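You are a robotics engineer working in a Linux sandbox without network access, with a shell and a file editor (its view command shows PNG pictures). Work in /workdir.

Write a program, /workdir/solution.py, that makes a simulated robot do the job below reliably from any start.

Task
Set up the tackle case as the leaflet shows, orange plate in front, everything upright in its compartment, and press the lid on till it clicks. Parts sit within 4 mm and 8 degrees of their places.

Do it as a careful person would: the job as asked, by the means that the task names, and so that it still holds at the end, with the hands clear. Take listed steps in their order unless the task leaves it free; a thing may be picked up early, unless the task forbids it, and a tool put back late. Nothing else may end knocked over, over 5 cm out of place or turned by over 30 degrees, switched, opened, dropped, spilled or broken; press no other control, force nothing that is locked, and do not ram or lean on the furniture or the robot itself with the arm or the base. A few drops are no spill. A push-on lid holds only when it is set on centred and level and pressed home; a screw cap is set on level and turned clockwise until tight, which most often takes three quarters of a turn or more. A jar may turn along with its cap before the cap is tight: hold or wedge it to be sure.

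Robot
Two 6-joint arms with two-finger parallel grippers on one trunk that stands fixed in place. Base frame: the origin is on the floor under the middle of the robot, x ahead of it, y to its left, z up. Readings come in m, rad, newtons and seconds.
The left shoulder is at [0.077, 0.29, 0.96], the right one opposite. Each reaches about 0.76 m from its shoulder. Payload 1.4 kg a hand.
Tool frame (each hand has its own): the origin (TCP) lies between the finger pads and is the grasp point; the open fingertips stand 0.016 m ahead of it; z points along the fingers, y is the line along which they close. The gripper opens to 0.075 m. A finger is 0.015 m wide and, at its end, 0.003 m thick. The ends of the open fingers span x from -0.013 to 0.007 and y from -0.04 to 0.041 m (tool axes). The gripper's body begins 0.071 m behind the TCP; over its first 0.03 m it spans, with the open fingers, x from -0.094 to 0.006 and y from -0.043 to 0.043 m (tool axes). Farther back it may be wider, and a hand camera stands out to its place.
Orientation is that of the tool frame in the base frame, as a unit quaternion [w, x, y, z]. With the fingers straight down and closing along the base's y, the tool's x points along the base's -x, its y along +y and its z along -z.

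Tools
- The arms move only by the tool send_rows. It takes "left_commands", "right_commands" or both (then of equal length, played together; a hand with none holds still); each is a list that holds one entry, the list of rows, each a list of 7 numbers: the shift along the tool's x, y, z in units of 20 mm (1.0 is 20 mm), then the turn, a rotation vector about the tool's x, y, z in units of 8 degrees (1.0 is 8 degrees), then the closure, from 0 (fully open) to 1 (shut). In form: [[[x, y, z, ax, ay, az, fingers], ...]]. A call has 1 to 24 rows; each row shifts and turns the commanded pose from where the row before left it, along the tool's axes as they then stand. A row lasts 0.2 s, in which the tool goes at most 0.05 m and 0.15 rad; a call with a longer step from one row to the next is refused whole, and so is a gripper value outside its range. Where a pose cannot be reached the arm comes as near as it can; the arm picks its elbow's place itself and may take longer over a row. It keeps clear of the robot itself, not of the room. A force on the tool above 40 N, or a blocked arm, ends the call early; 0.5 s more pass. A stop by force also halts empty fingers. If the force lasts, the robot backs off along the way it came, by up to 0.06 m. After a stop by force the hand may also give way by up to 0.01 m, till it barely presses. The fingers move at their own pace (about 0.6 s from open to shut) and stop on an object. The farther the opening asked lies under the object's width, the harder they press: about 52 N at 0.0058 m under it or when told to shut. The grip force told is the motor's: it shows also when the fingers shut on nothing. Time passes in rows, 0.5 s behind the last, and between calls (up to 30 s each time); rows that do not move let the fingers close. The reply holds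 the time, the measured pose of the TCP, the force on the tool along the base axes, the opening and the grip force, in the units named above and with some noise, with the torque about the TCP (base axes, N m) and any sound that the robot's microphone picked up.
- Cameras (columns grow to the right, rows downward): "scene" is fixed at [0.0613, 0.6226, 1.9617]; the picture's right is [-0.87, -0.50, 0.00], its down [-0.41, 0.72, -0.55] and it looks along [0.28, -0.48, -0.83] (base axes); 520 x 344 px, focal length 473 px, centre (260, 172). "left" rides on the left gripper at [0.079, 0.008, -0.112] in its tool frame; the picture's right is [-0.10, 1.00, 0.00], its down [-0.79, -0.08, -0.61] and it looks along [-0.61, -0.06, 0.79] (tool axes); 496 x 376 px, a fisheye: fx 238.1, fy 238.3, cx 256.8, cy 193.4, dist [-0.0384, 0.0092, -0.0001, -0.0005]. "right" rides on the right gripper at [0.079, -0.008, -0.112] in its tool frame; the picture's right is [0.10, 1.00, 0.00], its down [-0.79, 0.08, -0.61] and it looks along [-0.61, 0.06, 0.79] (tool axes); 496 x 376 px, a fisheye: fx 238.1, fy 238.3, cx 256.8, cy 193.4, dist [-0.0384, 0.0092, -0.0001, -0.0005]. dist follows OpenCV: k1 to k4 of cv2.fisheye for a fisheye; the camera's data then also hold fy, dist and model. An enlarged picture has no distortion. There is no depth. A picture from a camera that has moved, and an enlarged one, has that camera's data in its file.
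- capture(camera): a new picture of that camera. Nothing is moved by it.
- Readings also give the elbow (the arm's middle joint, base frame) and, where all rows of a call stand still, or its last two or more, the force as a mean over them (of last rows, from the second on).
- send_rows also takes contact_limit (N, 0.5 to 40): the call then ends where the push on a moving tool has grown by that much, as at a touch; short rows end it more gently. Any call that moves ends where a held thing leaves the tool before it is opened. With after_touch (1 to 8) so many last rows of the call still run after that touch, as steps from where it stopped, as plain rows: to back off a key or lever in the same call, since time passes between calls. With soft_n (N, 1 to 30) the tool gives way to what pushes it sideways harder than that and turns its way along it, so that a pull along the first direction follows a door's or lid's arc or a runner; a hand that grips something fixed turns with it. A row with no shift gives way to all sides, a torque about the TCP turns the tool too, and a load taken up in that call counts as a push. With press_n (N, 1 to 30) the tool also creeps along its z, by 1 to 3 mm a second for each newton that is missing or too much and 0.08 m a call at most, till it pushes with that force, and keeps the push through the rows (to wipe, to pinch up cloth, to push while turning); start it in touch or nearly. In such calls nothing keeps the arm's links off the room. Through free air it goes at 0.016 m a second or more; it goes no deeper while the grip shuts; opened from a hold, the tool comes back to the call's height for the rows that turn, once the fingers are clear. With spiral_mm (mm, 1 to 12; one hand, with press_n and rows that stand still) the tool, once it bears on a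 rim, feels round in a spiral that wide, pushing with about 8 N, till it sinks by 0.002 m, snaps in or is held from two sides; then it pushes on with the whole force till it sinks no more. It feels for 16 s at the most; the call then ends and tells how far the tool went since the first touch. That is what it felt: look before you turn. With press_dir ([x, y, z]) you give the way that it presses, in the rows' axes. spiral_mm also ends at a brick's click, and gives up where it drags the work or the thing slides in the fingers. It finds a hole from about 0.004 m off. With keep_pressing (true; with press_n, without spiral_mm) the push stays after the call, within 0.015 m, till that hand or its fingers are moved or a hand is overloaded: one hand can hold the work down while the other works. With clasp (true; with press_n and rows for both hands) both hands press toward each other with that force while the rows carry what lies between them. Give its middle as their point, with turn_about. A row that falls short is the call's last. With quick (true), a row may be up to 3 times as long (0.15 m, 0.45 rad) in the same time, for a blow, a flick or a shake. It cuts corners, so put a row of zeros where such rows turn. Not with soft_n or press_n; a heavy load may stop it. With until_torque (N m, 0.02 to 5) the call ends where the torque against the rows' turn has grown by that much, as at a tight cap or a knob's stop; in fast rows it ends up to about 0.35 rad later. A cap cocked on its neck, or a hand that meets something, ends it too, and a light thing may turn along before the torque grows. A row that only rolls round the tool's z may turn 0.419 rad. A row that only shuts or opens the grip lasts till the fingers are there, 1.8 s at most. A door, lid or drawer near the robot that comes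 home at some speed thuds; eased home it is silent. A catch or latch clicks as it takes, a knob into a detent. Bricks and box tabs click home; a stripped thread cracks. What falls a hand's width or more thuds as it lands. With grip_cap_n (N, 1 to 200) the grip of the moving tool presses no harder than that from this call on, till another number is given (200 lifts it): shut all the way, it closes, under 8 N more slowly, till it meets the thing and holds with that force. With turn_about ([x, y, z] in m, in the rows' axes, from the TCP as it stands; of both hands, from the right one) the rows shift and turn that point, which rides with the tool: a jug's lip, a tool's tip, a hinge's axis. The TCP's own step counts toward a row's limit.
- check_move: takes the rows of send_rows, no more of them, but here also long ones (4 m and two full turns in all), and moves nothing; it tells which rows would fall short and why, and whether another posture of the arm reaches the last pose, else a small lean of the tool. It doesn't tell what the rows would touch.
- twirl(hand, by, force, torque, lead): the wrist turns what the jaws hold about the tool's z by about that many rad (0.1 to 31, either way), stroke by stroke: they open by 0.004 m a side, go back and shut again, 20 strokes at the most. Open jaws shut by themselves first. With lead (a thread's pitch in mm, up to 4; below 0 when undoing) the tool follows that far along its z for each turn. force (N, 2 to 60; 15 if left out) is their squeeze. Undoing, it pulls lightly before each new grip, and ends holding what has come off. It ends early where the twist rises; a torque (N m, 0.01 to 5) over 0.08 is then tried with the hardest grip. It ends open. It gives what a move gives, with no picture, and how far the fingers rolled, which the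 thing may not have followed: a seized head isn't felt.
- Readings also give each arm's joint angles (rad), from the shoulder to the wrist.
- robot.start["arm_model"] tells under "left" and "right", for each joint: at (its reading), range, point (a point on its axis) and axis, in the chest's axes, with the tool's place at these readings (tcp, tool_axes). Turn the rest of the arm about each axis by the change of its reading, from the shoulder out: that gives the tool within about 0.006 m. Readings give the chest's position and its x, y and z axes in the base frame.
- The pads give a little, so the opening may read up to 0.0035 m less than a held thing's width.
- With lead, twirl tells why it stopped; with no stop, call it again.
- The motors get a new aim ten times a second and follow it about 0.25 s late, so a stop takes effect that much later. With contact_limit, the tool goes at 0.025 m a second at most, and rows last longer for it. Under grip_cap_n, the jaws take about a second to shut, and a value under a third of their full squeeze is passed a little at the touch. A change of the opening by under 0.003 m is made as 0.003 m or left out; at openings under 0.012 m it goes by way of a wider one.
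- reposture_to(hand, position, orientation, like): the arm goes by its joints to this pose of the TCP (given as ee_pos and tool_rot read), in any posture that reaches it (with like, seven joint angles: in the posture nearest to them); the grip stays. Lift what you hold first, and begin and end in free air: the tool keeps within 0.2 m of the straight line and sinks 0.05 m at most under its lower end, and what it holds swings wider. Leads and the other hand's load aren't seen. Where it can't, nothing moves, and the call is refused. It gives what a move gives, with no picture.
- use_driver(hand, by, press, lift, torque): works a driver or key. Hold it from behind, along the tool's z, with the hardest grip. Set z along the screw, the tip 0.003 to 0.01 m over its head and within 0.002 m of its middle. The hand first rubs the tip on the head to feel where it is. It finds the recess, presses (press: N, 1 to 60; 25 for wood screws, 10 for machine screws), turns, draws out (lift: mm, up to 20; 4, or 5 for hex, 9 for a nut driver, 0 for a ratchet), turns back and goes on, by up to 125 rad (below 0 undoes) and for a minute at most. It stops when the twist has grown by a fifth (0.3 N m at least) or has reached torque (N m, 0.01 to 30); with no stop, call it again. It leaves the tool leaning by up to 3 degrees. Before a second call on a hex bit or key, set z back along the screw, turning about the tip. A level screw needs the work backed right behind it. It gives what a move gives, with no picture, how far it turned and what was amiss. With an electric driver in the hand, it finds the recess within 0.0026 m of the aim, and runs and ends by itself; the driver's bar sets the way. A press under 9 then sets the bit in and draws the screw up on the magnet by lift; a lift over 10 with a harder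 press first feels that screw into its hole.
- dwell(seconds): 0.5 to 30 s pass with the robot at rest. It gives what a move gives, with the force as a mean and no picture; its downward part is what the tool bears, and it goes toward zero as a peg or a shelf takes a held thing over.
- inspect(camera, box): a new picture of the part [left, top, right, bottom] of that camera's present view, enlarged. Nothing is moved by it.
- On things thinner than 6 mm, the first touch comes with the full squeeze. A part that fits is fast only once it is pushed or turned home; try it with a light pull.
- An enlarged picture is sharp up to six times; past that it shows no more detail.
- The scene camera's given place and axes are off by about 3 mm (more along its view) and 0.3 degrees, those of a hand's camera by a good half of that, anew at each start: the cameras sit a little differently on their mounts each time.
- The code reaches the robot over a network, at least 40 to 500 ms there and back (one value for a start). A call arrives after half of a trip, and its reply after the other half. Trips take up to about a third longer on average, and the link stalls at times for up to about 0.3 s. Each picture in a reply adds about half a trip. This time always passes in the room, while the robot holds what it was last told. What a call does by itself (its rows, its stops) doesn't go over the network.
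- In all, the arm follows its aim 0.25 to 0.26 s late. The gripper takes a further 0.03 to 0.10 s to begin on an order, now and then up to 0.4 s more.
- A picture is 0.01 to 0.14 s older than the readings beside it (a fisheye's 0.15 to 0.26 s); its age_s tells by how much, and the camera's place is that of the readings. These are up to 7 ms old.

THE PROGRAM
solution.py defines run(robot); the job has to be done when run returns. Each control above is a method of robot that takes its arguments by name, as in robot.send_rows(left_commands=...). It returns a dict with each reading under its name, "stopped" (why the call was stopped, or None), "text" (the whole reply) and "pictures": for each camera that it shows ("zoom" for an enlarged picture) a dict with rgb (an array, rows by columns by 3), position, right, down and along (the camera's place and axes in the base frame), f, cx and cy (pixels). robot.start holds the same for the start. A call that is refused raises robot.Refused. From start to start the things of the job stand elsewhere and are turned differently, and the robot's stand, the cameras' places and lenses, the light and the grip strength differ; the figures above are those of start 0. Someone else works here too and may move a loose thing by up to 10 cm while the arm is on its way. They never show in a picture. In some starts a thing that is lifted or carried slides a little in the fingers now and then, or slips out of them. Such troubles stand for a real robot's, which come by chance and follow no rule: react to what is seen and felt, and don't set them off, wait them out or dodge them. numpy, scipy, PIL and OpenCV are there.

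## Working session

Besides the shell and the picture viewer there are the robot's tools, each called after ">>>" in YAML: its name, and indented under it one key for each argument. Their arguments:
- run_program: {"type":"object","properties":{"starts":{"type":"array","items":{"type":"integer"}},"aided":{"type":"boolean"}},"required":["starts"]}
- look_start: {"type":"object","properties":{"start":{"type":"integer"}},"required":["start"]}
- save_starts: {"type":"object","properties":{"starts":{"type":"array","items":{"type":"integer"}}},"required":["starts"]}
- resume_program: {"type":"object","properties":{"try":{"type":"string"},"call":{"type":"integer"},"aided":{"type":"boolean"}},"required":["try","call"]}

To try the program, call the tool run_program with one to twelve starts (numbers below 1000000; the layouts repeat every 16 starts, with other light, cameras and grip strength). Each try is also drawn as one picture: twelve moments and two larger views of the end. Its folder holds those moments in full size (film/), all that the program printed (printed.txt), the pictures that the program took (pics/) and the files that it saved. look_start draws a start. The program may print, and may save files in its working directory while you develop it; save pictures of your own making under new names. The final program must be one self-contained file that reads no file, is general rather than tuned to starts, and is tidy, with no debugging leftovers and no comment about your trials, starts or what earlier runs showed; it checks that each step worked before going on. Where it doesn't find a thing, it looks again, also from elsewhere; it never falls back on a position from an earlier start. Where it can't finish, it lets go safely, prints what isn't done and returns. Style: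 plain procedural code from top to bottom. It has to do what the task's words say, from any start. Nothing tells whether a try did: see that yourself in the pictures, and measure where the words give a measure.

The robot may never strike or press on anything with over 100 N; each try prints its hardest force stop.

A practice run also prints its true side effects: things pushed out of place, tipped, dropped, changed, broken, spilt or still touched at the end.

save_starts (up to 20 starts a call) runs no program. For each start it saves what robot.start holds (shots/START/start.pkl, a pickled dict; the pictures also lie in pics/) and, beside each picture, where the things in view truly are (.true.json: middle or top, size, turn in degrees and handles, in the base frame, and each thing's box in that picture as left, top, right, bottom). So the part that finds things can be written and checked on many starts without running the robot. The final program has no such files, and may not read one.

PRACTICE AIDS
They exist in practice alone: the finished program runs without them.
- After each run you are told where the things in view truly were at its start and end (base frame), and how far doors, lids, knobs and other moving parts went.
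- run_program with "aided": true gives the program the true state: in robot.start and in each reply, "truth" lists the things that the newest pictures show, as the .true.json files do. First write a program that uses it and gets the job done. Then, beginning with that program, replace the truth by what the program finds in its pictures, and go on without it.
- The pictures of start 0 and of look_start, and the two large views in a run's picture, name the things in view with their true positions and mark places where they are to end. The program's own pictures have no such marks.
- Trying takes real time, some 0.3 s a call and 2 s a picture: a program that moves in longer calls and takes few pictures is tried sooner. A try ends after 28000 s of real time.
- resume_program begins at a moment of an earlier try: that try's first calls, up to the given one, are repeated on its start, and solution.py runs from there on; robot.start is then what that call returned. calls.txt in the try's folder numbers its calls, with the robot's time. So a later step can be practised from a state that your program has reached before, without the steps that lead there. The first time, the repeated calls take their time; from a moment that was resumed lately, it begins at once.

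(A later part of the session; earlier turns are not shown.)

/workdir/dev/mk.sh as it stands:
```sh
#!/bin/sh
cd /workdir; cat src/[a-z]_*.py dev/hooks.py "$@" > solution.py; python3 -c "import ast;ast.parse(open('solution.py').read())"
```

View /workdir/runs/084_start244/film.png

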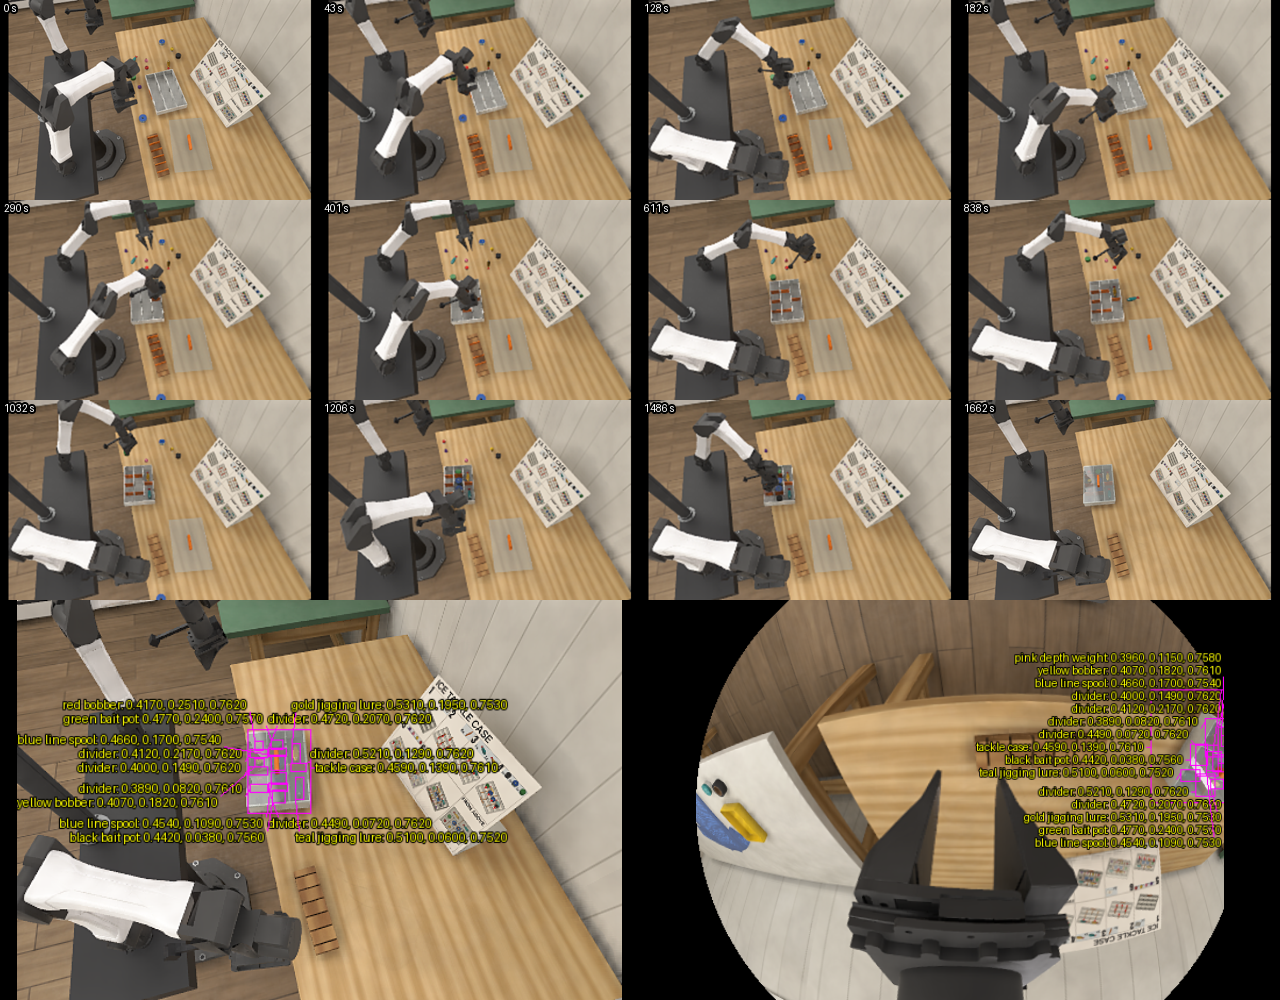

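```bash
cd /workdir; ls runs/084_start244 | grep -v "^ck"; ls runs/084_start244/pics | tail -3; tail -2 runs/084_start244/calls.txt | cut -c1-200; python3 dev/final.py /tmp/final_try.py; wc /tmp/final_try.py; cat src/b_cam.py
```

```text
calls.txt
film
film.png
log.pkl
notes.txt
pics
printed.txt
solution.py
991_left.png
993_zoom.json
993_zoom.png
1087 1657.5 s send_rows
1088 1661.9 s send_rows
  2313  14724 111186 /tmp/final_try.py
# ---------------------------------------------------------------- shapes

def block(x, y, z):
    return grid(x, y, z).astype(float)


def turned(*profile):
    """Points of a round body, from (radius, height) pairs."""
    return np.array([[r * np.cos(a), r * np.sin(a), z] for r, z in profile for a in np.arange(0, 360, 15) * DEG])


def mirrored(heights, *profile):
    """Points of a prism that is symmetric about x, from (x, half width) pairs."""
    return np.array([[x, side * y, z] for x, y in profile for side in (-1, 1) for z in heights])


def footprint(half, z=0.001):
    """Points spread over a level box."""
    return grid(*[np.linspace(-h, h, int(2 * h / 0.012) + 2) for h in half], [z])


def hand_parts(width):
    """The hand as convex point sets in the tool frame: two lower fingers, two upper ones, body, camera."""
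    lower = [(0.006, 0.016, 0.003), (-0.005, 0.016, 0.003), (0.007, -0.024, 0.010), (-0.045, -0.024, 0.010)]
    upper = lower[2:] + [(-0.094, -0.05, 0.022), (-0.094, -0.071, 0.022), (0.007, -0.071, 0.022)]
    parts = [np.array([[x, side * (width / 2 + y), z] for x, z, thick in profile for y in (0, thick)])
             for profile in (lower, upper) for side in (-1, 1)]
    camera = [(0.101, -0.123), (0.088, -0.106), (0.084, -0.136), (0.0, -0.11), (0.0, -0.15)]
    return parts + [block([-0.094, 0.007], [-0.045, 0.045], [-0.17, -0.068]),
                    np.array([[x, y, z] for x, z in camera for y in (-0.02, 0.02)])]


RIM, WALL, ROW, SLOT_PITCH = 0.042, 0.003, 0.061, 0.0685
CASE_HALF = np.array([0.093, 0.14])


def rim_points():
    """Points along the top of the case's walls, the walls' directions there, and each point's wall."""
    long_walls = grid(ROW * np.arange(-1.5, 2), np.linspace(-0.132, 0.132, 45))
    across = grid(ROW * np.arange(-1, 2), np.linspace(-0.024, 0.024, 11)).sum(1)
    ends = grid([WALL / 2 - CASE_HALF[1], CASE_HALF[1] - WALL / 2], across)[:, ::-1]
    wall = np.repeat(np.arange(6), [45] * 4 + [33] * 2)
    heights = RIM - 0.0008 - 0.001 * np.isin(wall, (1, 2))
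    return np.c_[np.vstack([long_walls, ends]), heights], np.eye(3)[(wall < 4) * 1], wall


# ---------------------------------------------------------------- pictures

WOOD = np.array([5.13, 4.92, 4.57])


def pixels(lens, points):
    """Pixels of points in the camera's frame."""
    sideways, depth = points[..., :2], points[..., 2:]
    if lens.get("model") != "fisheye":
        return [lens["cx"], lens["cy"]] + lens["f"] * sideways / np.maximum(depth, 1e-3)
    radius = norm(sideways, axis=-1, keepdims=True) + 1e-12
    angle = np.minimum(np.arctan2(radius, depth), 1.6)
    angle = angle * np.polyval([*lens["dist"][::-1], 1], angle ** 2)
    return [lens["cx"], lens["cy"]] + sideways / radius * angle * [lens["f"], lens["fy"]]


def project(view, points):
    return pixels(view.lens, apply(inv(view.pose), points))


def on_level(view, uv, height):
    """Where the rays through pixels meet a level plane."""
    lens = view.lens
    plane = (uv - [lens["cx"], lens["cy"]]) / [lens["f"], lens.get("fy", lens["f"])]
    if lens.get("model") == "fisheye":
        radius = angle = norm(plane, axis=-1, keepdims=True) + 1e-12
        for _ in range(4):
            angle = radius / np.polyval([*lens["dist"][::-1], 1], angle ** 2)
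        plane = plane / radius * np.tan(np.minimum(angle, 1.5))
    rays = np.concatenate([plane, np.ones_like(plane[..., :1])], -1) @ view.pose[:3, :3].T
    return view.pose[:3, 3] + rays * (height - view.pose[2, 3]) / np.minimum(rays[..., 2:], -1e-3)


def sample(image, uv):
    uv = (uv - 0.5).astype(np.float32)
    return cv2.remap(image, uv[..., 0], uv[..., 1], cv2.INTER_LINEAR, borderMode=cv2.BORDER_REPLICATE)


def cover(view, parts, margin=0):
    """Mask of the picture that convex point sets hide."""
    mask = np.zeros(view.rgb.shape[:2], np.uint8)
    for part in parts:
        edges = np.linspace(part[:, None], part[None], 5).reshape(-1, 3) if len(part) < 20 else part
        corners = np.clip(project(view, edges), -3000, 3000).astype(np.int32)
        cv2.fillConvexPoly(mask, cv2.convexHull(corners), 1)
    return cv2.dilate(mask, np.ones((2 * margin + 1,) * 2, np.uint8))


def snap(w, arm, target=None, radius=0.05):
    """A picture from a hand's camera; with a target point, an enlarged one of that radius around it."""
    if target is None:
        picture = w.robot.capture(camera=arm.hand)["pictures"][arm.hand]
    else:
        seen = apply(inv(eye_pose(w, arm)), target[None])[0]
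        half = min(arm.lens["f"] * radius / norm(seen), 150)
        middle = np.clip(pixels(arm.lens, seen), half, np.array(arm.lens["rgb"].shape[1::-1]) - half)
        box = [int(v) for v in (*(middle - half), *(middle + half))]
        picture = w.robot.inspect(camera=arm.hand, box=box)["pictures"]["zoom"]
    note_posture(w, arm, arm.q, camera_pose(picture) @ inv(arm.mount))
    view = SimpleNamespace(arm=arm, lens=picture, rgb=picture["rgb"], pose=eye_pose(w, arm), tints={})
    view.log = np.log(cv2.GaussianBlur(view.rgb.astype(np.float32), (0, 0), 0.6) + 4) - np.float32(arm.cast)
    in_the_way = []
    for each in w.arms:
        parts = hand_parts(each.width)[:5 if each is arm else 6]
        if each.held and target is None:
            parts += [apply(each.held.pose, shape) for _, shape in each.held.sort.parts if shape is not CLEAR_PLATE]
        parts = [apply(tool_pose(w, each), part) for part in parts]
        in_the_way += [part for part in parts if each is arm or apply(inv(view.pose), part)[:, 2].min() > 0.02]
    view.blind = cover(view, in_the_way, int(picture["f"] / 100))
    if target is None:
        v, u = np.indices(view.blind.shape)
        view.blind[np.hypot(u - picture["cx"], v - picture["cy"]) > 1.01 * picture["f"]] = 1
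    view.case = cover(view, [apply(case_pose(w), block(*np.outer(CASE_HALF, [-1, 1]), [0, RIM]))], 2)
    view.blind[:2] = view.blind[-2:] = view.blind[:, :2] = view.blind[:, -2:] = 1
    return view


def tint(view, colour):
    """By how much each pixel passes as that colour; below zero it does not."""
    if colour not in view.tints:
        red, green, blue = np.moveaxis(view.log, 2, 0)
        a, b = red - green, blue - green
        margins = {
            "red": lambda: [a - 0.68, b + 0.5],
            "pink": lambda: [2 * (a - 0.32), 0.78 - a, 2 * (b + 0.13), 2 * (0.3 - b), red - 4.4],
            "purple": lambda: [2 * (a - 0.06), b - 0.2],
            "blue": lambda: [2 * (-0.08 - a), b - 0.2],
            "teal": lambda: [-0.25 - a, b + 0.28, 0.28 - b],
            "green": lambda: [-0.17 - a, -0.27 - b],
            "yellow": lambda: [np.maximum(-0.62 - b, np.minimum(-0.3 - b, 3 * (0.1 - a))),
                               2 * (0.29 - 0.22 * b - a), a + 0.1],
            "orange": lambda: [2 * (a - 0.5), 2 * (a - 0.29 + 0.22 * b), -0.5 - b, red - 3.9],
            "black": lambda: [np.maximum(4.45 - red, np.minimum(4.85 - red, 2 * (b + 0.12)) - view.case),
                              2 * (0.33 - a), 2 * (a + 0.2), 2 * (0.24 - b)],
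            "grey": lambda: [2 * (0.37 - np.abs(a - b)), 2 * (0.22 - np.abs(a)), red - 4.0],
            "wood": lambda: [a - 0.12, 0.34 - a, -0.22 - b, b + 0.6, red - 4.5],
        }
        view.tints[colour] = np.min(margins[colour](), 0)
    return view.tints[colour]


def balance(w, arm):
    """Finds a camera's colour cast from the wooden table under it."""
    view = snap(w, arm)
    uv = project(view, grid(np.arange(0.38, 0.75, 0.01), np.arange(-0.55, 0.55, 0.01), [0]))[:, None]
    colours = sample(view.log, uv)[sample(view.blind, uv) == 0]
    arm.cast = np.median(colours[colours[:, 0] - colours[:, 2] > 0.3], 0) - WOOD


def table_edge(views):
    """How far ahead the table begins: there the colour along its plane turns warm and bright."""
    xs, steps = np.arange(0.2, 0.44, 0.003), []
    points = grid(xs, np.arange(-0.4, 0.41, 0.02), [0]).reshape(len(xs), -1, 3)
    for view in views:
        uv = project(view, points)
        warmth, seen = sample(view.log, uv) @ [2, 0, -1], sample(view.blind, uv) == 0
        steps.append(np.clip(warmth[3:] - warmth[:-3], -0.3, 0.3) * seen[3:] * seen[:-3])
    return xs[np.hstack(steps).sum(1).argmax() + 2]


def seat_camera(w, arm, views):
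    """Finds how the camera sits on the hand, from where the open fingertips show in several pictures."""
    light = np.exp(np.median([view.log[..., 0] for view in views], 0))
    tips = np.array([[0.0052, side * (arm.width / 2 + 0.0018), 0.015] for side in (-1, 1)])
    found = []
    for u, v in pixels(arm.lens, apply(inv(arm.mount), tips)).astype(int) - 12:
        window = light[v:v + 24, u:u + 24]
        dark, bright = np.percentile(window, 5), np.median(window[:4])
        finger = np.clip(2 * (bright - window) / max(bright - dark, 1) - 0.5, 0, 1)
        labels = ndimage.label(finger > 0.1)[0]
        finger *= labels == labels[-1, finger[-1].argmax()]
        rows = finger.sum(1) + 1e-6
        tip = finger * np.clip((14 - np.cumsum(rows)) / rows + 1, 0, 1)[:, None] + 1e-9
        found.append(np.array(ndimage.center_of_mass(tip))[::-1] + [u + 0.5, v + 0.5])

    def misses(state):
        seen = apply(inv(arm.mount @ nudge(state[:, arm.errors[MOUNT]])), tips)
        return (pixels(arm.lens, seen) - found).reshape(-1, 4)

    if np.abs(misses(w.state[None])).max() < 9:
        correct(w, misses, 0.3 ** 2 * np.eye(4))


def consensus(w, strength, reach, rates):
    """The unknowns, each of spread 1, that bring most points onto strong edges. Each point has a row of
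    strengths from -reach to reach, and a row of rates at which the unknowns move it."""
    count, guesses = strength.shape[1], w.random.normal(size=(3000, 6))
    for stage in range(9):
        blurred = ndimage.gaussian_filter1d(strength, max(count / 8 * 0.62 ** stage, 0.8), axis=1)
        blurred[:, [0, -1]] = 0
        index = np.clip(np.rint((guesses @ rates.T / reach + 1) * (count - 1) / 2).astype(int), 0, count - 1)
        score = blurred[np.arange(len(rates)), index].sum(1) * np.exp(-0.01 * (guesses ** 2).sum(1))
        best = guesses[np.argsort(-score)[:40]]
        a, b, c = best[w.random.integers(0, 40, (3, 600))]
        guesses = np.vstack([best, a + 0.6 * (b - c) + w.random.normal(size=a.shape) * 0.1 * 0.6 ** stage])
    return best[0]


# ---------------------------------------------------------------- the case as a calibration target

def rim_profiles(view, grey, T, reach):
    """Looks across each visible rim point for a bright stripe, with the case at T in the camera's frame.

    Returns the steps across (pixels), the stripe's strength there, how a nudge of the case moves each
    point across, and each point's wall.
    """
    points, along, wall = rim_points()
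    uv = pixels(view.lens, apply(T, points))
    rates = np.stack([pixels(view.lens, apply(T, points + 1e-5 * e)) - uv for e in np.eye(3)], 1) / 1e-5
    normal = (rates * along[..., None]).sum(1)[:, ::-1] * [-1, 1]
    normal /= norm(normal, axis=1, keepdims=True) + 1e-9
    rates = (rates * normal[:, None]).sum(2)
    half = np.maximum(np.abs((rates[:, :2] * along[:, 1::-1]).sum(1)) * WALL / 2, 0.7)[:, None]
    steps = np.arange(-reach, reach + 0.01, 0.25 if reach < 4 else 0.5)
    rise, fall = [sample(grey, uv[:, None] + normal[:, None] * (steps + side * (half - 0.7))[..., None])
                  - sample(grey, uv[:, None] + normal[:, None] * (steps + side * (half + 0.7))[..., None])
                  for side in (-1, 1)]
    seen = (sample(view.blind, uv[:, None])[:, 0] == 0) & (apply(T, points)[:, 2] > 0.02)
    return steps, rise[seen], fall[seen], np.c_[rates, np.cross(points, rates)][seen], wall[seen]


def fit_rim(w, view, T, spread):
    """Fits the rim of the case to a picture, from pose T in the camera's frame with that covariance.

    Returns the pose, its information matrix, and the share of each wall that agrees (nan: not in view).
    """
    grey = cv2.GaussianBlur(np.log(view.rgb[..., 1:].mean(2, dtype=np.float32) + 10), (0, 0), 0.6)
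    root, J = np.linalg.cholesky(spread), rim_profiles(view, grey, T, 1)[3]
    if len(J) < 40:
        return T, np.zeros((6, 6)), np.full(6, np.nan)
    reach = int(np.clip(2.5 * np.percentile(norm(J @ root, axis=1), 80), 5, 60))
    steps, rise, fall, J, _ = rim_profiles(view, grey, T, reach)
    stripe = np.clip(rise + fall + np.minimum(rise, fall), 0, 0.3)
    prior, start, T = inv(spread), T, T @ nudge(root @ consensus(w, stripe, reach, J @ root))
    for reach in (3.5, 2.5, 2, 1.5, 1.5):
        steps, rise, fall, J, wall = rim_profiles(view, grey, T, reach)
        peak = np.clip((rise + fall).argmax(1), 1, len(steps) - 2)
        left, top, right = np.take_along_axis(rise + fall, peak[:, None] + [-1, 0, 1], 1).T
        miss = steps[peak] + np.clip((left - right) / np.minimum(left - 2 * top + right, -1e-9), -2, 2) / 8
        trust = np.clip(top / 0.15, 0, 1) ** 2 * (np.abs(steps[peak]) < reach - 0.3)
        step = np.zeros(6)
        for _ in range(5):
            weight = 4 * trust / (1 + ((miss - J @ step) / 0.4) ** 2)
            information = J.T @ (J * weight[:, None])
            step = np.linalg.solve(information + prior, J.T @ (weight * miss) - prior @ offset(inv(start) @ T))
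        T = T @ nudge(step)
    agrees = (np.abs(miss - J @ step) < 0.7) & (trust > 0.2)
    return T, information, np.array([agrees[wall == k].mean() if (wall == k).sum() > 9 else np.nan for k in range(6)])


def best_row(w, view, fit):
    """The rows look alike, so a fit from afar is tried a row to each side as well."""
    spread = np.diag(np.repeat([0.004, 0.01], 3)) ** 2
    fits = [fit] + [fit_rim(w, view, fit[0] @ pose([shift, 0, 0]), spread) for shift in (-ROW, ROW)]
    return max(fits, key=lambda fit: np.nansum(fit[2]))


def case_misses(w, arm, T):
    """How far the case lies from pose T in the camera's frame, as a function of the filter's state."""
    return lambda state: offset(inv(eye_pose(w, arm, state) @ T) @ case_pose(w, state))


def rim_holds(shares):
    """Whether a fit is borne out by enough walls to pin the case down."""
    seen = ~np.isnan(shares)
    return seen[:4].sum() > 1 and seen[4:].any() and shares[seen].min() > 0.25 and shares[seen].mean() > 0.65


def absorb(w, view, T, information):
    """Corrects the arm's errors and the case's place from the case's pose T in the camera's frame."""
    noise = 1.5 * inv(information + np.eye(6)) + np.diag(np.repeat([0.0001, 0.0003], 3)) ** 2
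    miss, H = slopes(case_misses(w, view.arm, T), w.state)
    if miss @ np.linalg.solve(H @ w.spread @ H.T + noise, miss) > 40:
        loosen_case(w, 0.01, 0.05)
    correct(w, case_misses(w, view.arm, T), noise)
    view.pose = eye_pose(w, view.arm)


def track_case(w, view):
    """Looks for the case where it is expected. Tells whether it is there."""
    T = inv(view.pose) @ case_pose(w)
    H = slopes(case_misses(w, view.arm, T), w.state)[1]
    spread = 2 * H @ w.spread @ H.T + np.diag(np.repeat([0.0015, 0.003], 3)) ** 2
    fit = fit_rim(w, view, T, spread)
    T, information, shares = best_row(w, view, fit) if spread[0, 0] > 0.01 ** 2 else fit
    if rim_holds(shares):
        absorb(w, view, T, information)
    return rim_holds(shares)


def spot_case(w, view):
    """Looks for the case anywhere in a picture: a grey oblong with the right rim. Tells whether it is there."""
    cell = 0.006
    xs, ys = np.arange(0.2, 0.95, cell), np.arange(-0.6, 0.6, cell)
    uv = project(view, grid(xs, ys, [0.03]).reshape(len(xs), len(ys), 3))
    grey = np.where(sample(view.blind, uv) > 0, 0, np.where(sample(tint(view, "grey"), uv) > 0, 1, -1))
    span, yaws, scores = np.arange(-32, 33) * cell, w.state[CASE_STATE][2] + np.arange(-90, 90, 7.5) * DEG, []
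    for yaw in yaws:
        beyond = (np.abs(grid(span, span) @ about(2, yaw)[:2, :2]) - CASE_HALF - 0.005).max(1)
        pattern = np.select([beyond < 0, beyond < 0.03], [1.0, -1.0]).reshape(65, 65)
        scores.append(cv2.filter2D(grey.astype(np.float32), -1, pattern, borderType=cv2.BORDER_CONSTANT))
    scores, fits = np.array(scores), []
    for _ in range(3):
        k, i, j = np.unravel_index(scores.argmax(), scores.shape)
        scores[:, max(i - 20, 0):i + 20, max(j - 20, 0):j + 20] = -np.inf
        for along in (0, -0.02, 0.02):
            guess = inv(view.pose) @ flat(xs[i], ys[j], yaws[k]) @ pose([along, 0, 0])
            fits.append(fit_rim(w, view, guess, np.diag([0.01, 0.012, 0.01, 0.04, 0.04, 0.07]) ** 2))
        good = [fit for fit in fits if rim_holds(fit[2]) and np.sum(fit[2] > 0.5) >= 5]
        if good:
            T, information, _ = best_row(w, view, max(good, key=lambda fit: np.nansum(fit[2])))
            w.state[CASE_STATE] = *(view.pose @ T)[:2, 3], heading(view.pose @ T)
            loosen_case(w, 0.1, 1)
            absorb(w, view, T, information)
            return True
    return False
```

```bash
cd /workdir; dev/mk.sh dev/x_inj.py
```

```text
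(no output)
```

>>> run_program:
  starts: [250,251,252,253,254,255,256,257]

```text
start 250: the program ran to its end; ended at 1559 s after 988 calls; force stops 0; side effects: none; picture: runs/085_start250/film.png
truly, at the start (base frame, m): tackle case middle [0.573, -0.01, 0.761], turned -83.0 degrees; divider middle [0.38, -0.18, 0.766], turned -86.0 degrees; divider middle [0.382, -0.216, 0.766], turned -86.0 degrees; divider middle [0.384, -0.252, 0.766], turned -86.0 degrees; divider middle [0.387, -0.288, 0.766], turned -86.0 degrees; divider middle [0.389, -0.324, 0.766], turned -86.0 degrees; divider middle [0.392, -0.36, 0.766], turned -86.0 degrees; gold jigging lure middle [0.454, 0.419, 0.748], turned -89.0 degrees; teal jigging lure middle [0.647, 0.286, 0.748], turned -85.0 degrees; green bait pot middle [0.391, 0.175, 0.752], turned 57.0 degrees; blue line spool middle [0.513, 0.348, 0.749], turned -23.0 degrees; blue line spool middle [0.412, -0.014, 0.749], turned 86.0 degrees; black bait pot middle [0.39, 0.078, 0.752], turned -172.0 degrees; red bobber middle [0.511, 0.189, 0.757], turned 62.0 degrees; yellow bobber middle [0.459, 0.245, 0.757], turned -88.0 degrees; pink depth weight middle [0.595, 0.26, 0.755], turned 11.0 degrees
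truly, at the end (base frame, m): tackle case middle [0.421, 0.06, 0.761], turned -91.0 degrees; divider middle [0.424, 0.128, 0.762], turned -91.0 degrees; divider middle [0.36, -0.007, 0.762], turned -91.0 degrees; divider middle [0.361, 0.061, 0.762], turned -91.0 degrees; divider middle [0.362, 0.129, 0.762], turned -91.0 degrees; divider middle [0.421, -0.008, 0.762], turned -91.0 degrees; divider middle [0.483, 0.059, 0.762], turned -91.0 degrees; gold jigging lure middle [0.486, 0.127, 0.752], turned -93.0 degrees; teal jigging lure middle [0.481, -0.011, 0.752], turned -92.0 degrees; green bait pot middle [0.423, 0.164, 0.756], turned 40.0 degrees; blue line spool middle [0.422, 0.029, 0.753], turned -40.0 degrees; blue line spool middle [0.422, 0.091, 0.753], turned 51.0 degrees; black bait pot middle [0.421, -0.045, 0.756], turned -146.0 degrees; red bobber middle [0.363, 0.164, 0.761], turned -15.0 degrees; yellow bobber middle [0.362, 0.095, 0.761], turned -59.0 degrees; pink depth weight middle [0.361, 0.027, 0.759], turned 24.0 degrees

start 251: the program ran to its end; ended at 1696 s after 1033 calls; force stops 0; side effects: none; picture: runs/085_start251/film.png
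truly, at the start (base frame, m): tackle case middle [0.545, -0.062, 0.761], turned -88.0 degrees; divider middle [0.341, -0.348, 0.766], turned -77.0 degrees; divider middle [0.349, -0.383, 0.766], turned -77.0 degrees; divider middle [0.358, -0.418, 0.766], turned -77.0 degrees; divider middle [0.366, -0.453, 0.766], turned -77.0 degrees; divider middle [0.375, -0.488, 0.766], turned -77.0 degrees; divider middle [0.383, -0.523, 0.766], turned -77.0 degrees; gold jigging lure middle [0.336, -0.022, 0.748], turned -79.0 degrees; teal jigging lure middle [0.354, 0.104, 0.748], turned -1.0 degrees; green bait pot middle [0.486, -0.274, 0.752], turned 0.0 degrees; blue line spool middle [0.384, 0.232, 0.749], turned -10.0 degrees; blue line spool middle [0.316, -0.175, 0.749], turned 78.0 degrees; black bait pot middle [0.615, 0.146, 0.752], turned 119.0 degrees; red bobber middle [0.413, -0.25, 0.757], turned -20.0 degrees; yellow bobber middle [0.414, 0.353, 0.757], turned -155.0 degrees; pink depth weight middle [0.394, -0.139, 0.755], turned -16.0 degrees
truly, at the end (base frame, m): tackle case middle [0.424, 0.002, 0.761], turned -83.0 degrees; divider middle [0.373, -0.074, 0.762], turned -83.0 degrees; divider middle [0.364, -0.006, 0.762], turned -83.0 degrees; divider middle [0.433, -0.066, 0.762], turned -83.0 degrees; divider middle [0.416, 0.07, 0.762], turned -83.0 degrees; divider middle [0.485, 0.009, 0.762], turned -83.0 degrees; divider middle [0.356, 0.062, 0.762], turned -83.0 degrees; gold jigging lure middle [0.476, 0.076, 0.752], turned -83.0 degrees; teal jigging lure middle [0.494, -0.061, 0.752], turned -82.0 degrees; green bait pot middle [0.411, 0.105, 0.756], turned -53.0 degrees; blue line spool middle [0.429, -0.028, 0.753], turned -63.0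 degrees; blue line spool middle [0.423, 0.035, 0.753], turned 116.0 degrees; black bait pot middle [0.437, -0.101, 0.756], turned 172.0 degrees; red bobber middle [0.351, 0.096, 0.761], turned 17.0 degrees; yellow bobber middle [0.36, 0.029, 0.761], turned 139.0 degrees; pink depth weight middle [0.369, -0.039, 0.759], turned 13.0 degrees

start 252: the program ran to its end; ended at 2079 s after 1087 calls; force stops 0; side effects: none; picture: runs/085_start252/film.png
truly, at the start (base frame, m): tackle case middle [0.538, -0.07, 0.761], turned -88.0 degrees; divider middle [0.349, -0.264, 0.766], turned -94.0 degrees; divider middle [0.346, -0.3, 0.766], turned -94.0 degrees; divider middle [0.344, -0.336, 0.766], turned -94.0 degrees; divider middle [0.342, -0.372, 0.766], turned -94.0 degrees; divider middle [0.339, -0.408, 0.766], turned -94.0 degrees; divider middle [0.337, -0.444, 0.766], turned -94.0 degrees; gold jigging lure middle [0.399, -0.125, 0.748], turned 70.0 degrees; teal jigging lure middle [0.34, -0.016, 0.748], turned -179.0 degrees; green bait pot middle [0.693, -0.106, 0.752], turned 177.0 degrees; blue line spool middle [0.432, 0.363, 0.749], turned 81.0 degrees; blue line spool middle [0.318, -0.08, 0.749], turned -119.0 degrees; black bait pot middle [0.595, 0.151, 0.752], turned 22.0 degrees; red bobber middle [0.392, 0.296, 0.757], turned 88.0 degrees; yellow bobber middle [0.438, 0.29, 0.757], turned 96.0 degrees; pink depth weight middle [0.437, 0.193, 0.755], turned -38.0 degrees
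truly, at the end (base frame, m): tackle case middle [0.426, -0.038, 0.761], turned -98.0 degrees; divider middle [0.377, 0.038, 0.762], turned -98.0 degrees; divider middle [0.367, -0.029, 0.762], turned -98.0 degrees; divider middle [0.417, -0.106, 0.762], turned -98.0 degrees; divider middle [0.358, -0.097, 0.762], turned -98.0 degrees; divider middle [0.437, 0.03, 0.762], turned -98.0 degrees; divider middle [0.488, -0.047, 0.762], turned -98.0 degrees; gold jigging lure middle [0.498, 0.02, 0.752], turned -99.0 degrees; teal jigging lure middle [0.478, -0.115, 0.752], turned -98.0 degrees; green bait pot middle [0.442, 0.064, 0.756], turned 155.0 degrees; blue line spool middle [0.431, -0.007, 0.753], turned -2.0 degrees; blue line spool middle [0.422, -0.07, 0.753], turned -113.0 degrees; black bait pot middle [0.411, -0.141, 0.756], turned -1.0 degrees; red bobber middle [0.382, 0.074, 0.761], turned 95.0 degrees; yellow bobber middle [0.373, 0.004, 0.761], turned 179.0 degrees; pink depth weight middle [0.362, -0.064, 0.759], turned 64.0 degrees

start 253: the program ran to its end; ended at 2040 s after 1165 calls; force stops 0; side effects: none; picture: runs/085_start253/film.png
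truly, at the start (base frame, m): tackle case middle [0.596, -0.195, 0.761], turned 85.0 degrees; divider middle [0.42, -0.348, 0.766], turned -93.0 degrees; divider middle [0.418, -0.384, 0.766], turned -93.0 degrees; divider middle [0.415, -0.42, 0.766], turned -93.0 degrees; divider middle [0.413, -0.456, 0.766], turned -93.0 degrees; divider middle [0.411, -0.492, 0.766], turned -93.0 degrees; divider middle [0.409, -0.528, 0.766], turned -93.0 degrees; gold jigging lure middle [0.438, 0.152, 0.748], turned 131.0 degrees; teal jigging lure middle [0.404, 0.059, 0.748], turned -156.0 degrees; green bait pot middle [0.44, -0.162, 0.752], turned -62.0 degrees; blue line spool middle [0.624, 0.066, 0.749], turned -9.0 degrees; blue line spool middle [0.365, -0.67, 0.749], turned -163.0 degrees; black bait pot middle [0.521, 0.191, 0.752], turned -5.0 degrees; red bobber middle [0.42, -0.031, 0.757], turned 126.0 degrees; yellow bobber middle [0.71, 0.124, 0.757], turned -49.0 degrees; pink depth weight middle [0.59, 0.216, 0.755], turned -12.0 degrees
truly, at the end (base frame, m): tackle case middle [0.432, -0.011, 0.761], turned -88.0 degrees; divider middle [0.494, -0.009, 0.762], turned -88.0 degrees; divider middle [0.374, -0.081, 0.762], turned -88.0 degrees; divider middle [0.37, 0.055, 0.762], turned -88.0 degrees; divider middle [0.372, -0.013, 0.762], turned -88.0 degrees; divider middle [0.431, 0.057, 0.762], turned -88.0 degrees; divider middle [0.435, -0.08, 0.762], turned -88.0 degrees; gold jigging lure middle [0.492, 0.058, 0.752], turned -88.0 degrees; teal jigging lure middle [0.496, -0.079, 0.752], turned -88.0 degrees; green bait pot middle [0.429, 0.094, 0.756], turned -15.0 degrees; blue line spool middle [0.433, 0.02, 0.753], turned 23.0 degrees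; blue line spool middle [0.435, -0.043, 0.753], turned -116.0 degrees; black bait pot middle [0.435, -0.115, 0.756], turned 26.0 degrees; red bobber middle [0.368, 0.091, 0.761], turned -158.0 degrees; yellow bobber middle [0.371, 0.021, 0.761], turned 43.0 degrees; pink depth weight middle [0.373, -0.048, 0.759], turned 51.0 degrees
Stopped: the purple weight could not be put in its place. Not in place: purple weight, lid

start 254: the program ran to its end; ended at 1472 s after 698 calls; force stops 0; side effects: tk lure b is still touched; picture: runs/085_start254/film.png
truly, at the start (base frame, m): tackle case middle [0.533, -0.067, 0.761], turned -89.0 degrees; divider middle [0.38, -0.279, 0.766], turned -99.0 degrees; divider middle [0.375, -0.314, 0.766], turned -99.0 degrees; divider middle [0.369, -0.35, 0.766], turned -99.0 degrees; divider middle [0.364, -0.385, 0.766], turned -99.0 degrees; divider middle [0.358, -0.421, 0.766], turned -99.0 degrees; divider middle [0.353, -0.457, 0.766], turned -99.0 degrees; gold jigging lure middle [0.414, 0.162, 0.748], turned -153.0 degrees; teal jigging lure middle [0.51, 0.124, 0.748], turned -134.0 degrees; green bait pot middle [0.353, 0.091, 0.752], turned 10.0 degrees; blue line spool middle [0.613, 0.254, 0.749], turned 69.0 degrees; blue line spool middle [0.375, -0.165, 0.749], turned 82.0 degrees; black bait pot middle [0.711, 0.137, 0.752], turned 111.0 degrees; red bobber middle [0.36, -0.069, 0.757], turned 112.0 degrees; yellow bobber middle [0.47, 0.281, 0.757], turned -154.0 degrees; pink depth weight middle [0.507, 0.392, 0.755], turned -164.0 degrees
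truly, at the end (base frame, m): tackle case middle [0.433, 0.062, 0.761], turned -91.0 degrees; divider middle [0.436, 0.13, 0.762], turned -91.0 degrees; divider middle [0.376, 0.131, 0.762], turned -91.0 degrees; divider middle [0.374, 0.063, 0.762], turned -91.0 degrees; divider middle [0.433, -0.007, 0.762], turned -91.0 degrees; divider middle [0.372, -0.005, 0.762], turned -91.0 degrees; divider middle [0.496, 0.061, 0.762], turned -91.0 degrees; gold jigging lure middle [0.497, 0.128, 0.752], turned -91.0 degrees; teal jigging lure middle [0.306, 0.423, 0.968], turned -170.0 degrees; green bait pot middle [0.394, 0.382, 0.752], turned 70.0 degrees; blue line spool middle [0.613, 0.254, 0.749], turned 69.0 degrees; blue line spool middle [0.378, -0.054, 0.768], turned 63.0 degrees; black bait pot middle [0.711, 0.137, 0.752], turned 111.0 degrees; red bobber middle [0.365, 0.293, 0.757], turned 172.0 degrees; yellow bobber middle [0.47, 0.281, 0.757], turned -154.0 degrees; pink depth weight middle [0.507, 0.392, 0.755], turned -164.0 degrees
Stopped: no teal lure was found. Not in place: teal lure, green pot, spool, spool, black pot, red bobber, yellow bobber, pink weight, purple weight, lid

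start 255: the program ran to its end; ended at 2606 s after 1301 calls; force stops 0; side effects: none; picture: runs/085_start255/film.png
truly, at the start (base frame, m): tackle case middle [0.558, -0.118, 0.761], turned -85.0 degrees; divider middle [0.367, -0.313, 0.766], turned -97.0 degrees; divider middle [0.362, -0.348, 0.766], turned -97.0 degrees; divider middle [0.358, -0.384, 0.766], turned -97.0 degrees; divider middle [0.353, -0.42, 0.766], turned -97.0 degrees; divider middle [0.348, -0.456, 0.766], turned -97.0 degrees; divider middle [0.344, -0.491, 0.766], turned -97.0 degrees; gold jigging lure middle [0.659, 0.107, 0.748], turned 151.0 degrees; teal jigging lure middle [0.63, 0.18, 0.748], turned 155.0 degrees; green bait pot middle [0.401, 0.015, 0.752], turned -95.0 degrees; blue line spool middle [0.425, 0.246, 0.749], turned -105.0 degrees; blue line spool middle [0.387, -0.175, 0.749], turned 11.0 degrees; black bait pot middle [0.567, 0.322, 0.752], turned 74.0 degrees; red bobber middle [0.342, -0.236, 0.757], turned 3.0 degrees; yellow bobber middle [0.328, 0.235, 0.757], turned 51.0 degrees; pink depth weight middle [0.527, 0.238, 0.755], turned 15.0 degrees
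truly, at the end (base frame, m): tackle case middle [0.433, 0.02, 0.761], turned -90.0 degrees; divider middle [0.373, -0.049, 0.762], turned -90.0 degrees; divider middle [0.434, -0.048, 0.762], turned -90.0 degrees; divider middle [0.374, 0.088, 0.762], turned -90.0 degrees; divider middle [0.435, 0.088, 0.762], turned -90.0 degrees; divider middle [0.374, 0.02, 0.762], turned -90.0 degrees; divider middle [0.496, 0.02, 0.762], turned -90.0 degrees; gold jigging lure middle [0.494, 0.089, 0.752], turned -90.0 degrees; teal jigging lure middle [0.494, -0.05, 0.752], turned -90.0 degrees; green bait pot middle [0.434, 0.124, 0.756], turned -20.0 degrees; blue line spool middle [0.435, 0.052, 0.753], turned -60.0 degrees; blue line spool middle [0.435, -0.012, 0.753], turned -8.0 degrees; black bait pot middle [0.433, -0.084, 0.756], turned 134.0 degrees; red bobber middle [0.373, 0.122, 0.761], turned 77.0 degrees; yellow bobber middle [0.373, 0.055, 0.761], turned 157.0 degrees; pink depth weight middle [0.372, -0.015, 0.759], turned -31.0 degrees
Stopped: the lid could not be put in its place. Not in place: lid

start 256: the program ran to its end; ended at 1440 s after 826 calls; force stops 0; side effects: none; picture: runs/085_start256/film.png
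truly, at the start (base frame, m): tackle case middle [0.569, -0.122, 0.761], turned -84.0 degrees; divider middle [0.369, -0.329, 0.766], turned -89.0 degrees; divider middle [0.37, -0.365, 0.766], turned -89.0 degrees; divider middle [0.37, -0.401, 0.766], turned -89.0 degrees; divider middle [0.371, -0.437, 0.766], turned -89.0 degrees; divider middle [0.371, -0.473, 0.766], turned -89.0 degrees; divider middle [0.372, -0.509, 0.766], turned -89.0 degrees; gold jigging lure middle [0.381, 0.325, 0.748], turned 135.0 degrees; teal jigging lure middle [0.329, -0.002, 0.748], turned -88.0 degrees; green bait pot middle [0.472, 0.097, 0.752], turned 74.0 degrees; blue line spool middle [0.506, 0.224, 0.749], turned 178.0 degrees; blue line spool middle [0.414, -0.159, 0.749], turned -84.0 degrees; black bait pot middle [0.435, 0.166, 0.752], turned -60.0 degrees; red bobber middle [0.326, -0.161, 0.757], turned -110.0 degrees; yellow bobber middle [0.612, 0.193, 0.757], turned 51.0 degrees; pink depth weight middle [0.636, 0.101, 0.755], turned 165.0 degrees
truly, at the end (base frame, m): tackle case middle [0.467, -0.008, 0.761], turned -91.0 degrees; divider middle [0.407, -0.007, 0.762], turned -91.0 degrees; divider middle [0.529, -0.009, 0.762], turned -91.0 degrees; divider middle [0.469, 0.06, 0.762], turned -91.0 degrees; divider middle [0.406, -0.076, 0.762], turned -91.0 degrees; divider middle [0.468, -0.077, 0.762], turned -91.0 degrees; divider middle [0.408, 0.06, 0.762], turned -91.0 degrees; gold jigging lure middle [0.528, 0.058, 0.752], turned -91.0 degrees; teal jigging lure middle [0.529, -0.078, 0.752], turned -91.0 degrees; green bait pot middle [0.471, 0.094, 0.756], turned 88.0 degrees; blue line spool middle [0.467, 0.024, 0.753], turned 177.0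 degrees; blue line spool middle [0.467, -0.04, 0.753], turned -85.0 degrees; black bait pot middle [0.465, -0.11, 0.756], turned 21.0 degrees; red bobber middle [0.408, 0.096, 0.761], turned -51.0 degrees; yellow bobber middle [0.408, 0.027, 0.761], turned 50.0 degrees; pink depth weight middle [0.407, -0.042, 0.759], turned 89.0 degrees

start 257: the program ran to its end; ended at 3217 s after 1514 calls; force stops 0; side effects: none; picture: runs/085_start257/film.png
truly, at the start (base frame, m): tackle case middle [0.56, 0.048, 0.761], turned -99.0 degrees; divider middle [0.351, -0.227, 0.766], turned -81.0 degrees; divider middle [0.357, -0.262, 0.766], turned -81.0 degrees; divider middle [0.362, -0.298, 0.766], turned -81.0 degrees; divider middle [0.368, -0.333, 0.766], turned -81.0 degrees; divider middle [0.374, -0.369, 0.766], turned -81.0 degrees; divider middle [0.38, -0.404, 0.766], turned -81.0 degrees; gold jigging lure middle [0.557, 0.316, 0.748], turned -128.0 degrees; teal jigging lure middle [0.362, 0.104, 0.748], turned 16.0 degrees; green bait pot middle [0.365, -0.073, 0.752], turned 54.0 degrees; blue line spool middle [0.581, 0.428, 0.749], turned -115.0 degrees; blue line spool middle [0.343, 0.032, 0.749], turned -170.0 degrees; black bait pot middle [0.656, 0.272, 0.752], turned -35.0 degrees; red bobber middle [0.387, 0.167, 0.757], turned -113.0 degrees; yellow bobber middle [0.337, 0.284, 0.757], turned -26.0 degrees; pink depth weight middle [0.413, 0.027, 0.755], turned 9.0 degrees
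truly, at the end (base frame, m): tackle case middle [0.45, 0.05, 0.761], turned -90.0 degrees; divider middle [0.39, -0.018, 0.762], turned -90.0 degrees; divider middle [0.39, 0.05, 0.762], turned -90.0 degrees; divider middle [0.39, 0.119, 0.762], turned -90.0 degrees; divider middle [0.451, -0.019, 0.762], turned -90.0 degrees; divider middle [0.451, 0.118, 0.762], turned -90.0 degrees; divider middle [0.512, 0.05, 0.762], turned -90.0 degrees; gold jigging lure middle [0.513, 0.12, 0.752], turned -90.0 degrees; teal jigging lure middle [0.512, -0.02, 0.752], turned -90.0 degrees; green bait pot middle [0.45, 0.153, 0.756], turned -27.0 degrees; blue line spool middle [0.451, 0.084, 0.753], turned -160.0 degrees; blue line spool middle [0.452, 0.019, 0.753], turned -133.0 degrees; black bait pot middle [0.449, -0.053, 0.756], turned -36.0 degrees; red bobber middle [0.39, 0.155, 0.761], turned -22.0 degrees; yellow bobber middle [0.39, 0.085, 0.761], turned 31.0 degrees; pink depth weight middle [0.389, 0.018, 0.759], turned -20.0 degrees
```

```bash
cd /workdir; ls runs | tail -12; for s in 253 254 255; do echo == $s; grep -n -E "INJECT|SLIP|Stopped" runs/085_start$s/notes.txt; tail -5 runs/085_start$s/printed.txt; done
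```

```text
084_start244
084_start247
084_start248
084_start249
085_start250
085_start251
085_start252
085_start253
085_start254
085_start255
085_start256
085_start257
== 253
19:109 INJECT gold lure 3 0
20:111 SLIP [0.383 0.35  0.08 ]
26:131 INJECT teal lure 2 6
27:133 SLIP [0.385 0.181 0.08 ]
312:918 INJECT pink weight 1 6
313:920 SLIP [0.585 0.222 0.079]
345:1015 SLIP [0.422 0.092 0.081]
Stopped: the purple weight could not be put in its place. Not in place: purple weight, lid
== 254
11:66 SLIP [0.498 0.12  0.071]
36:141 SLIP [0.383 0.446 0.081]
Stopped: no teal lure was found. Not in place: teal lure, green pot, spool, spool, black pot, red bobber, yellow bobber, pink weight, purple weight, lid
== 255
30:137 INJECT purple weight 1 7
31:139 SLIP [0.351 0.117 0.083]
144:440 INJECT gold lure 4 0
145:442 SLIP [0.48  0.35  0.078]
177:538 INJECT teal lure 3 10
178:540 SLIP [ 0.49 -0.06  0.08]
304:894 INJECT purple weight 2 8
305:896 SLIP [0.38  0.128 0.084]
348:1014 INJECT lid 3 3
349:1016 SLIP [ 0.478 -0.386  0.11 ]
Stopped: the lid could not be put in its place. Not in place: lid
```

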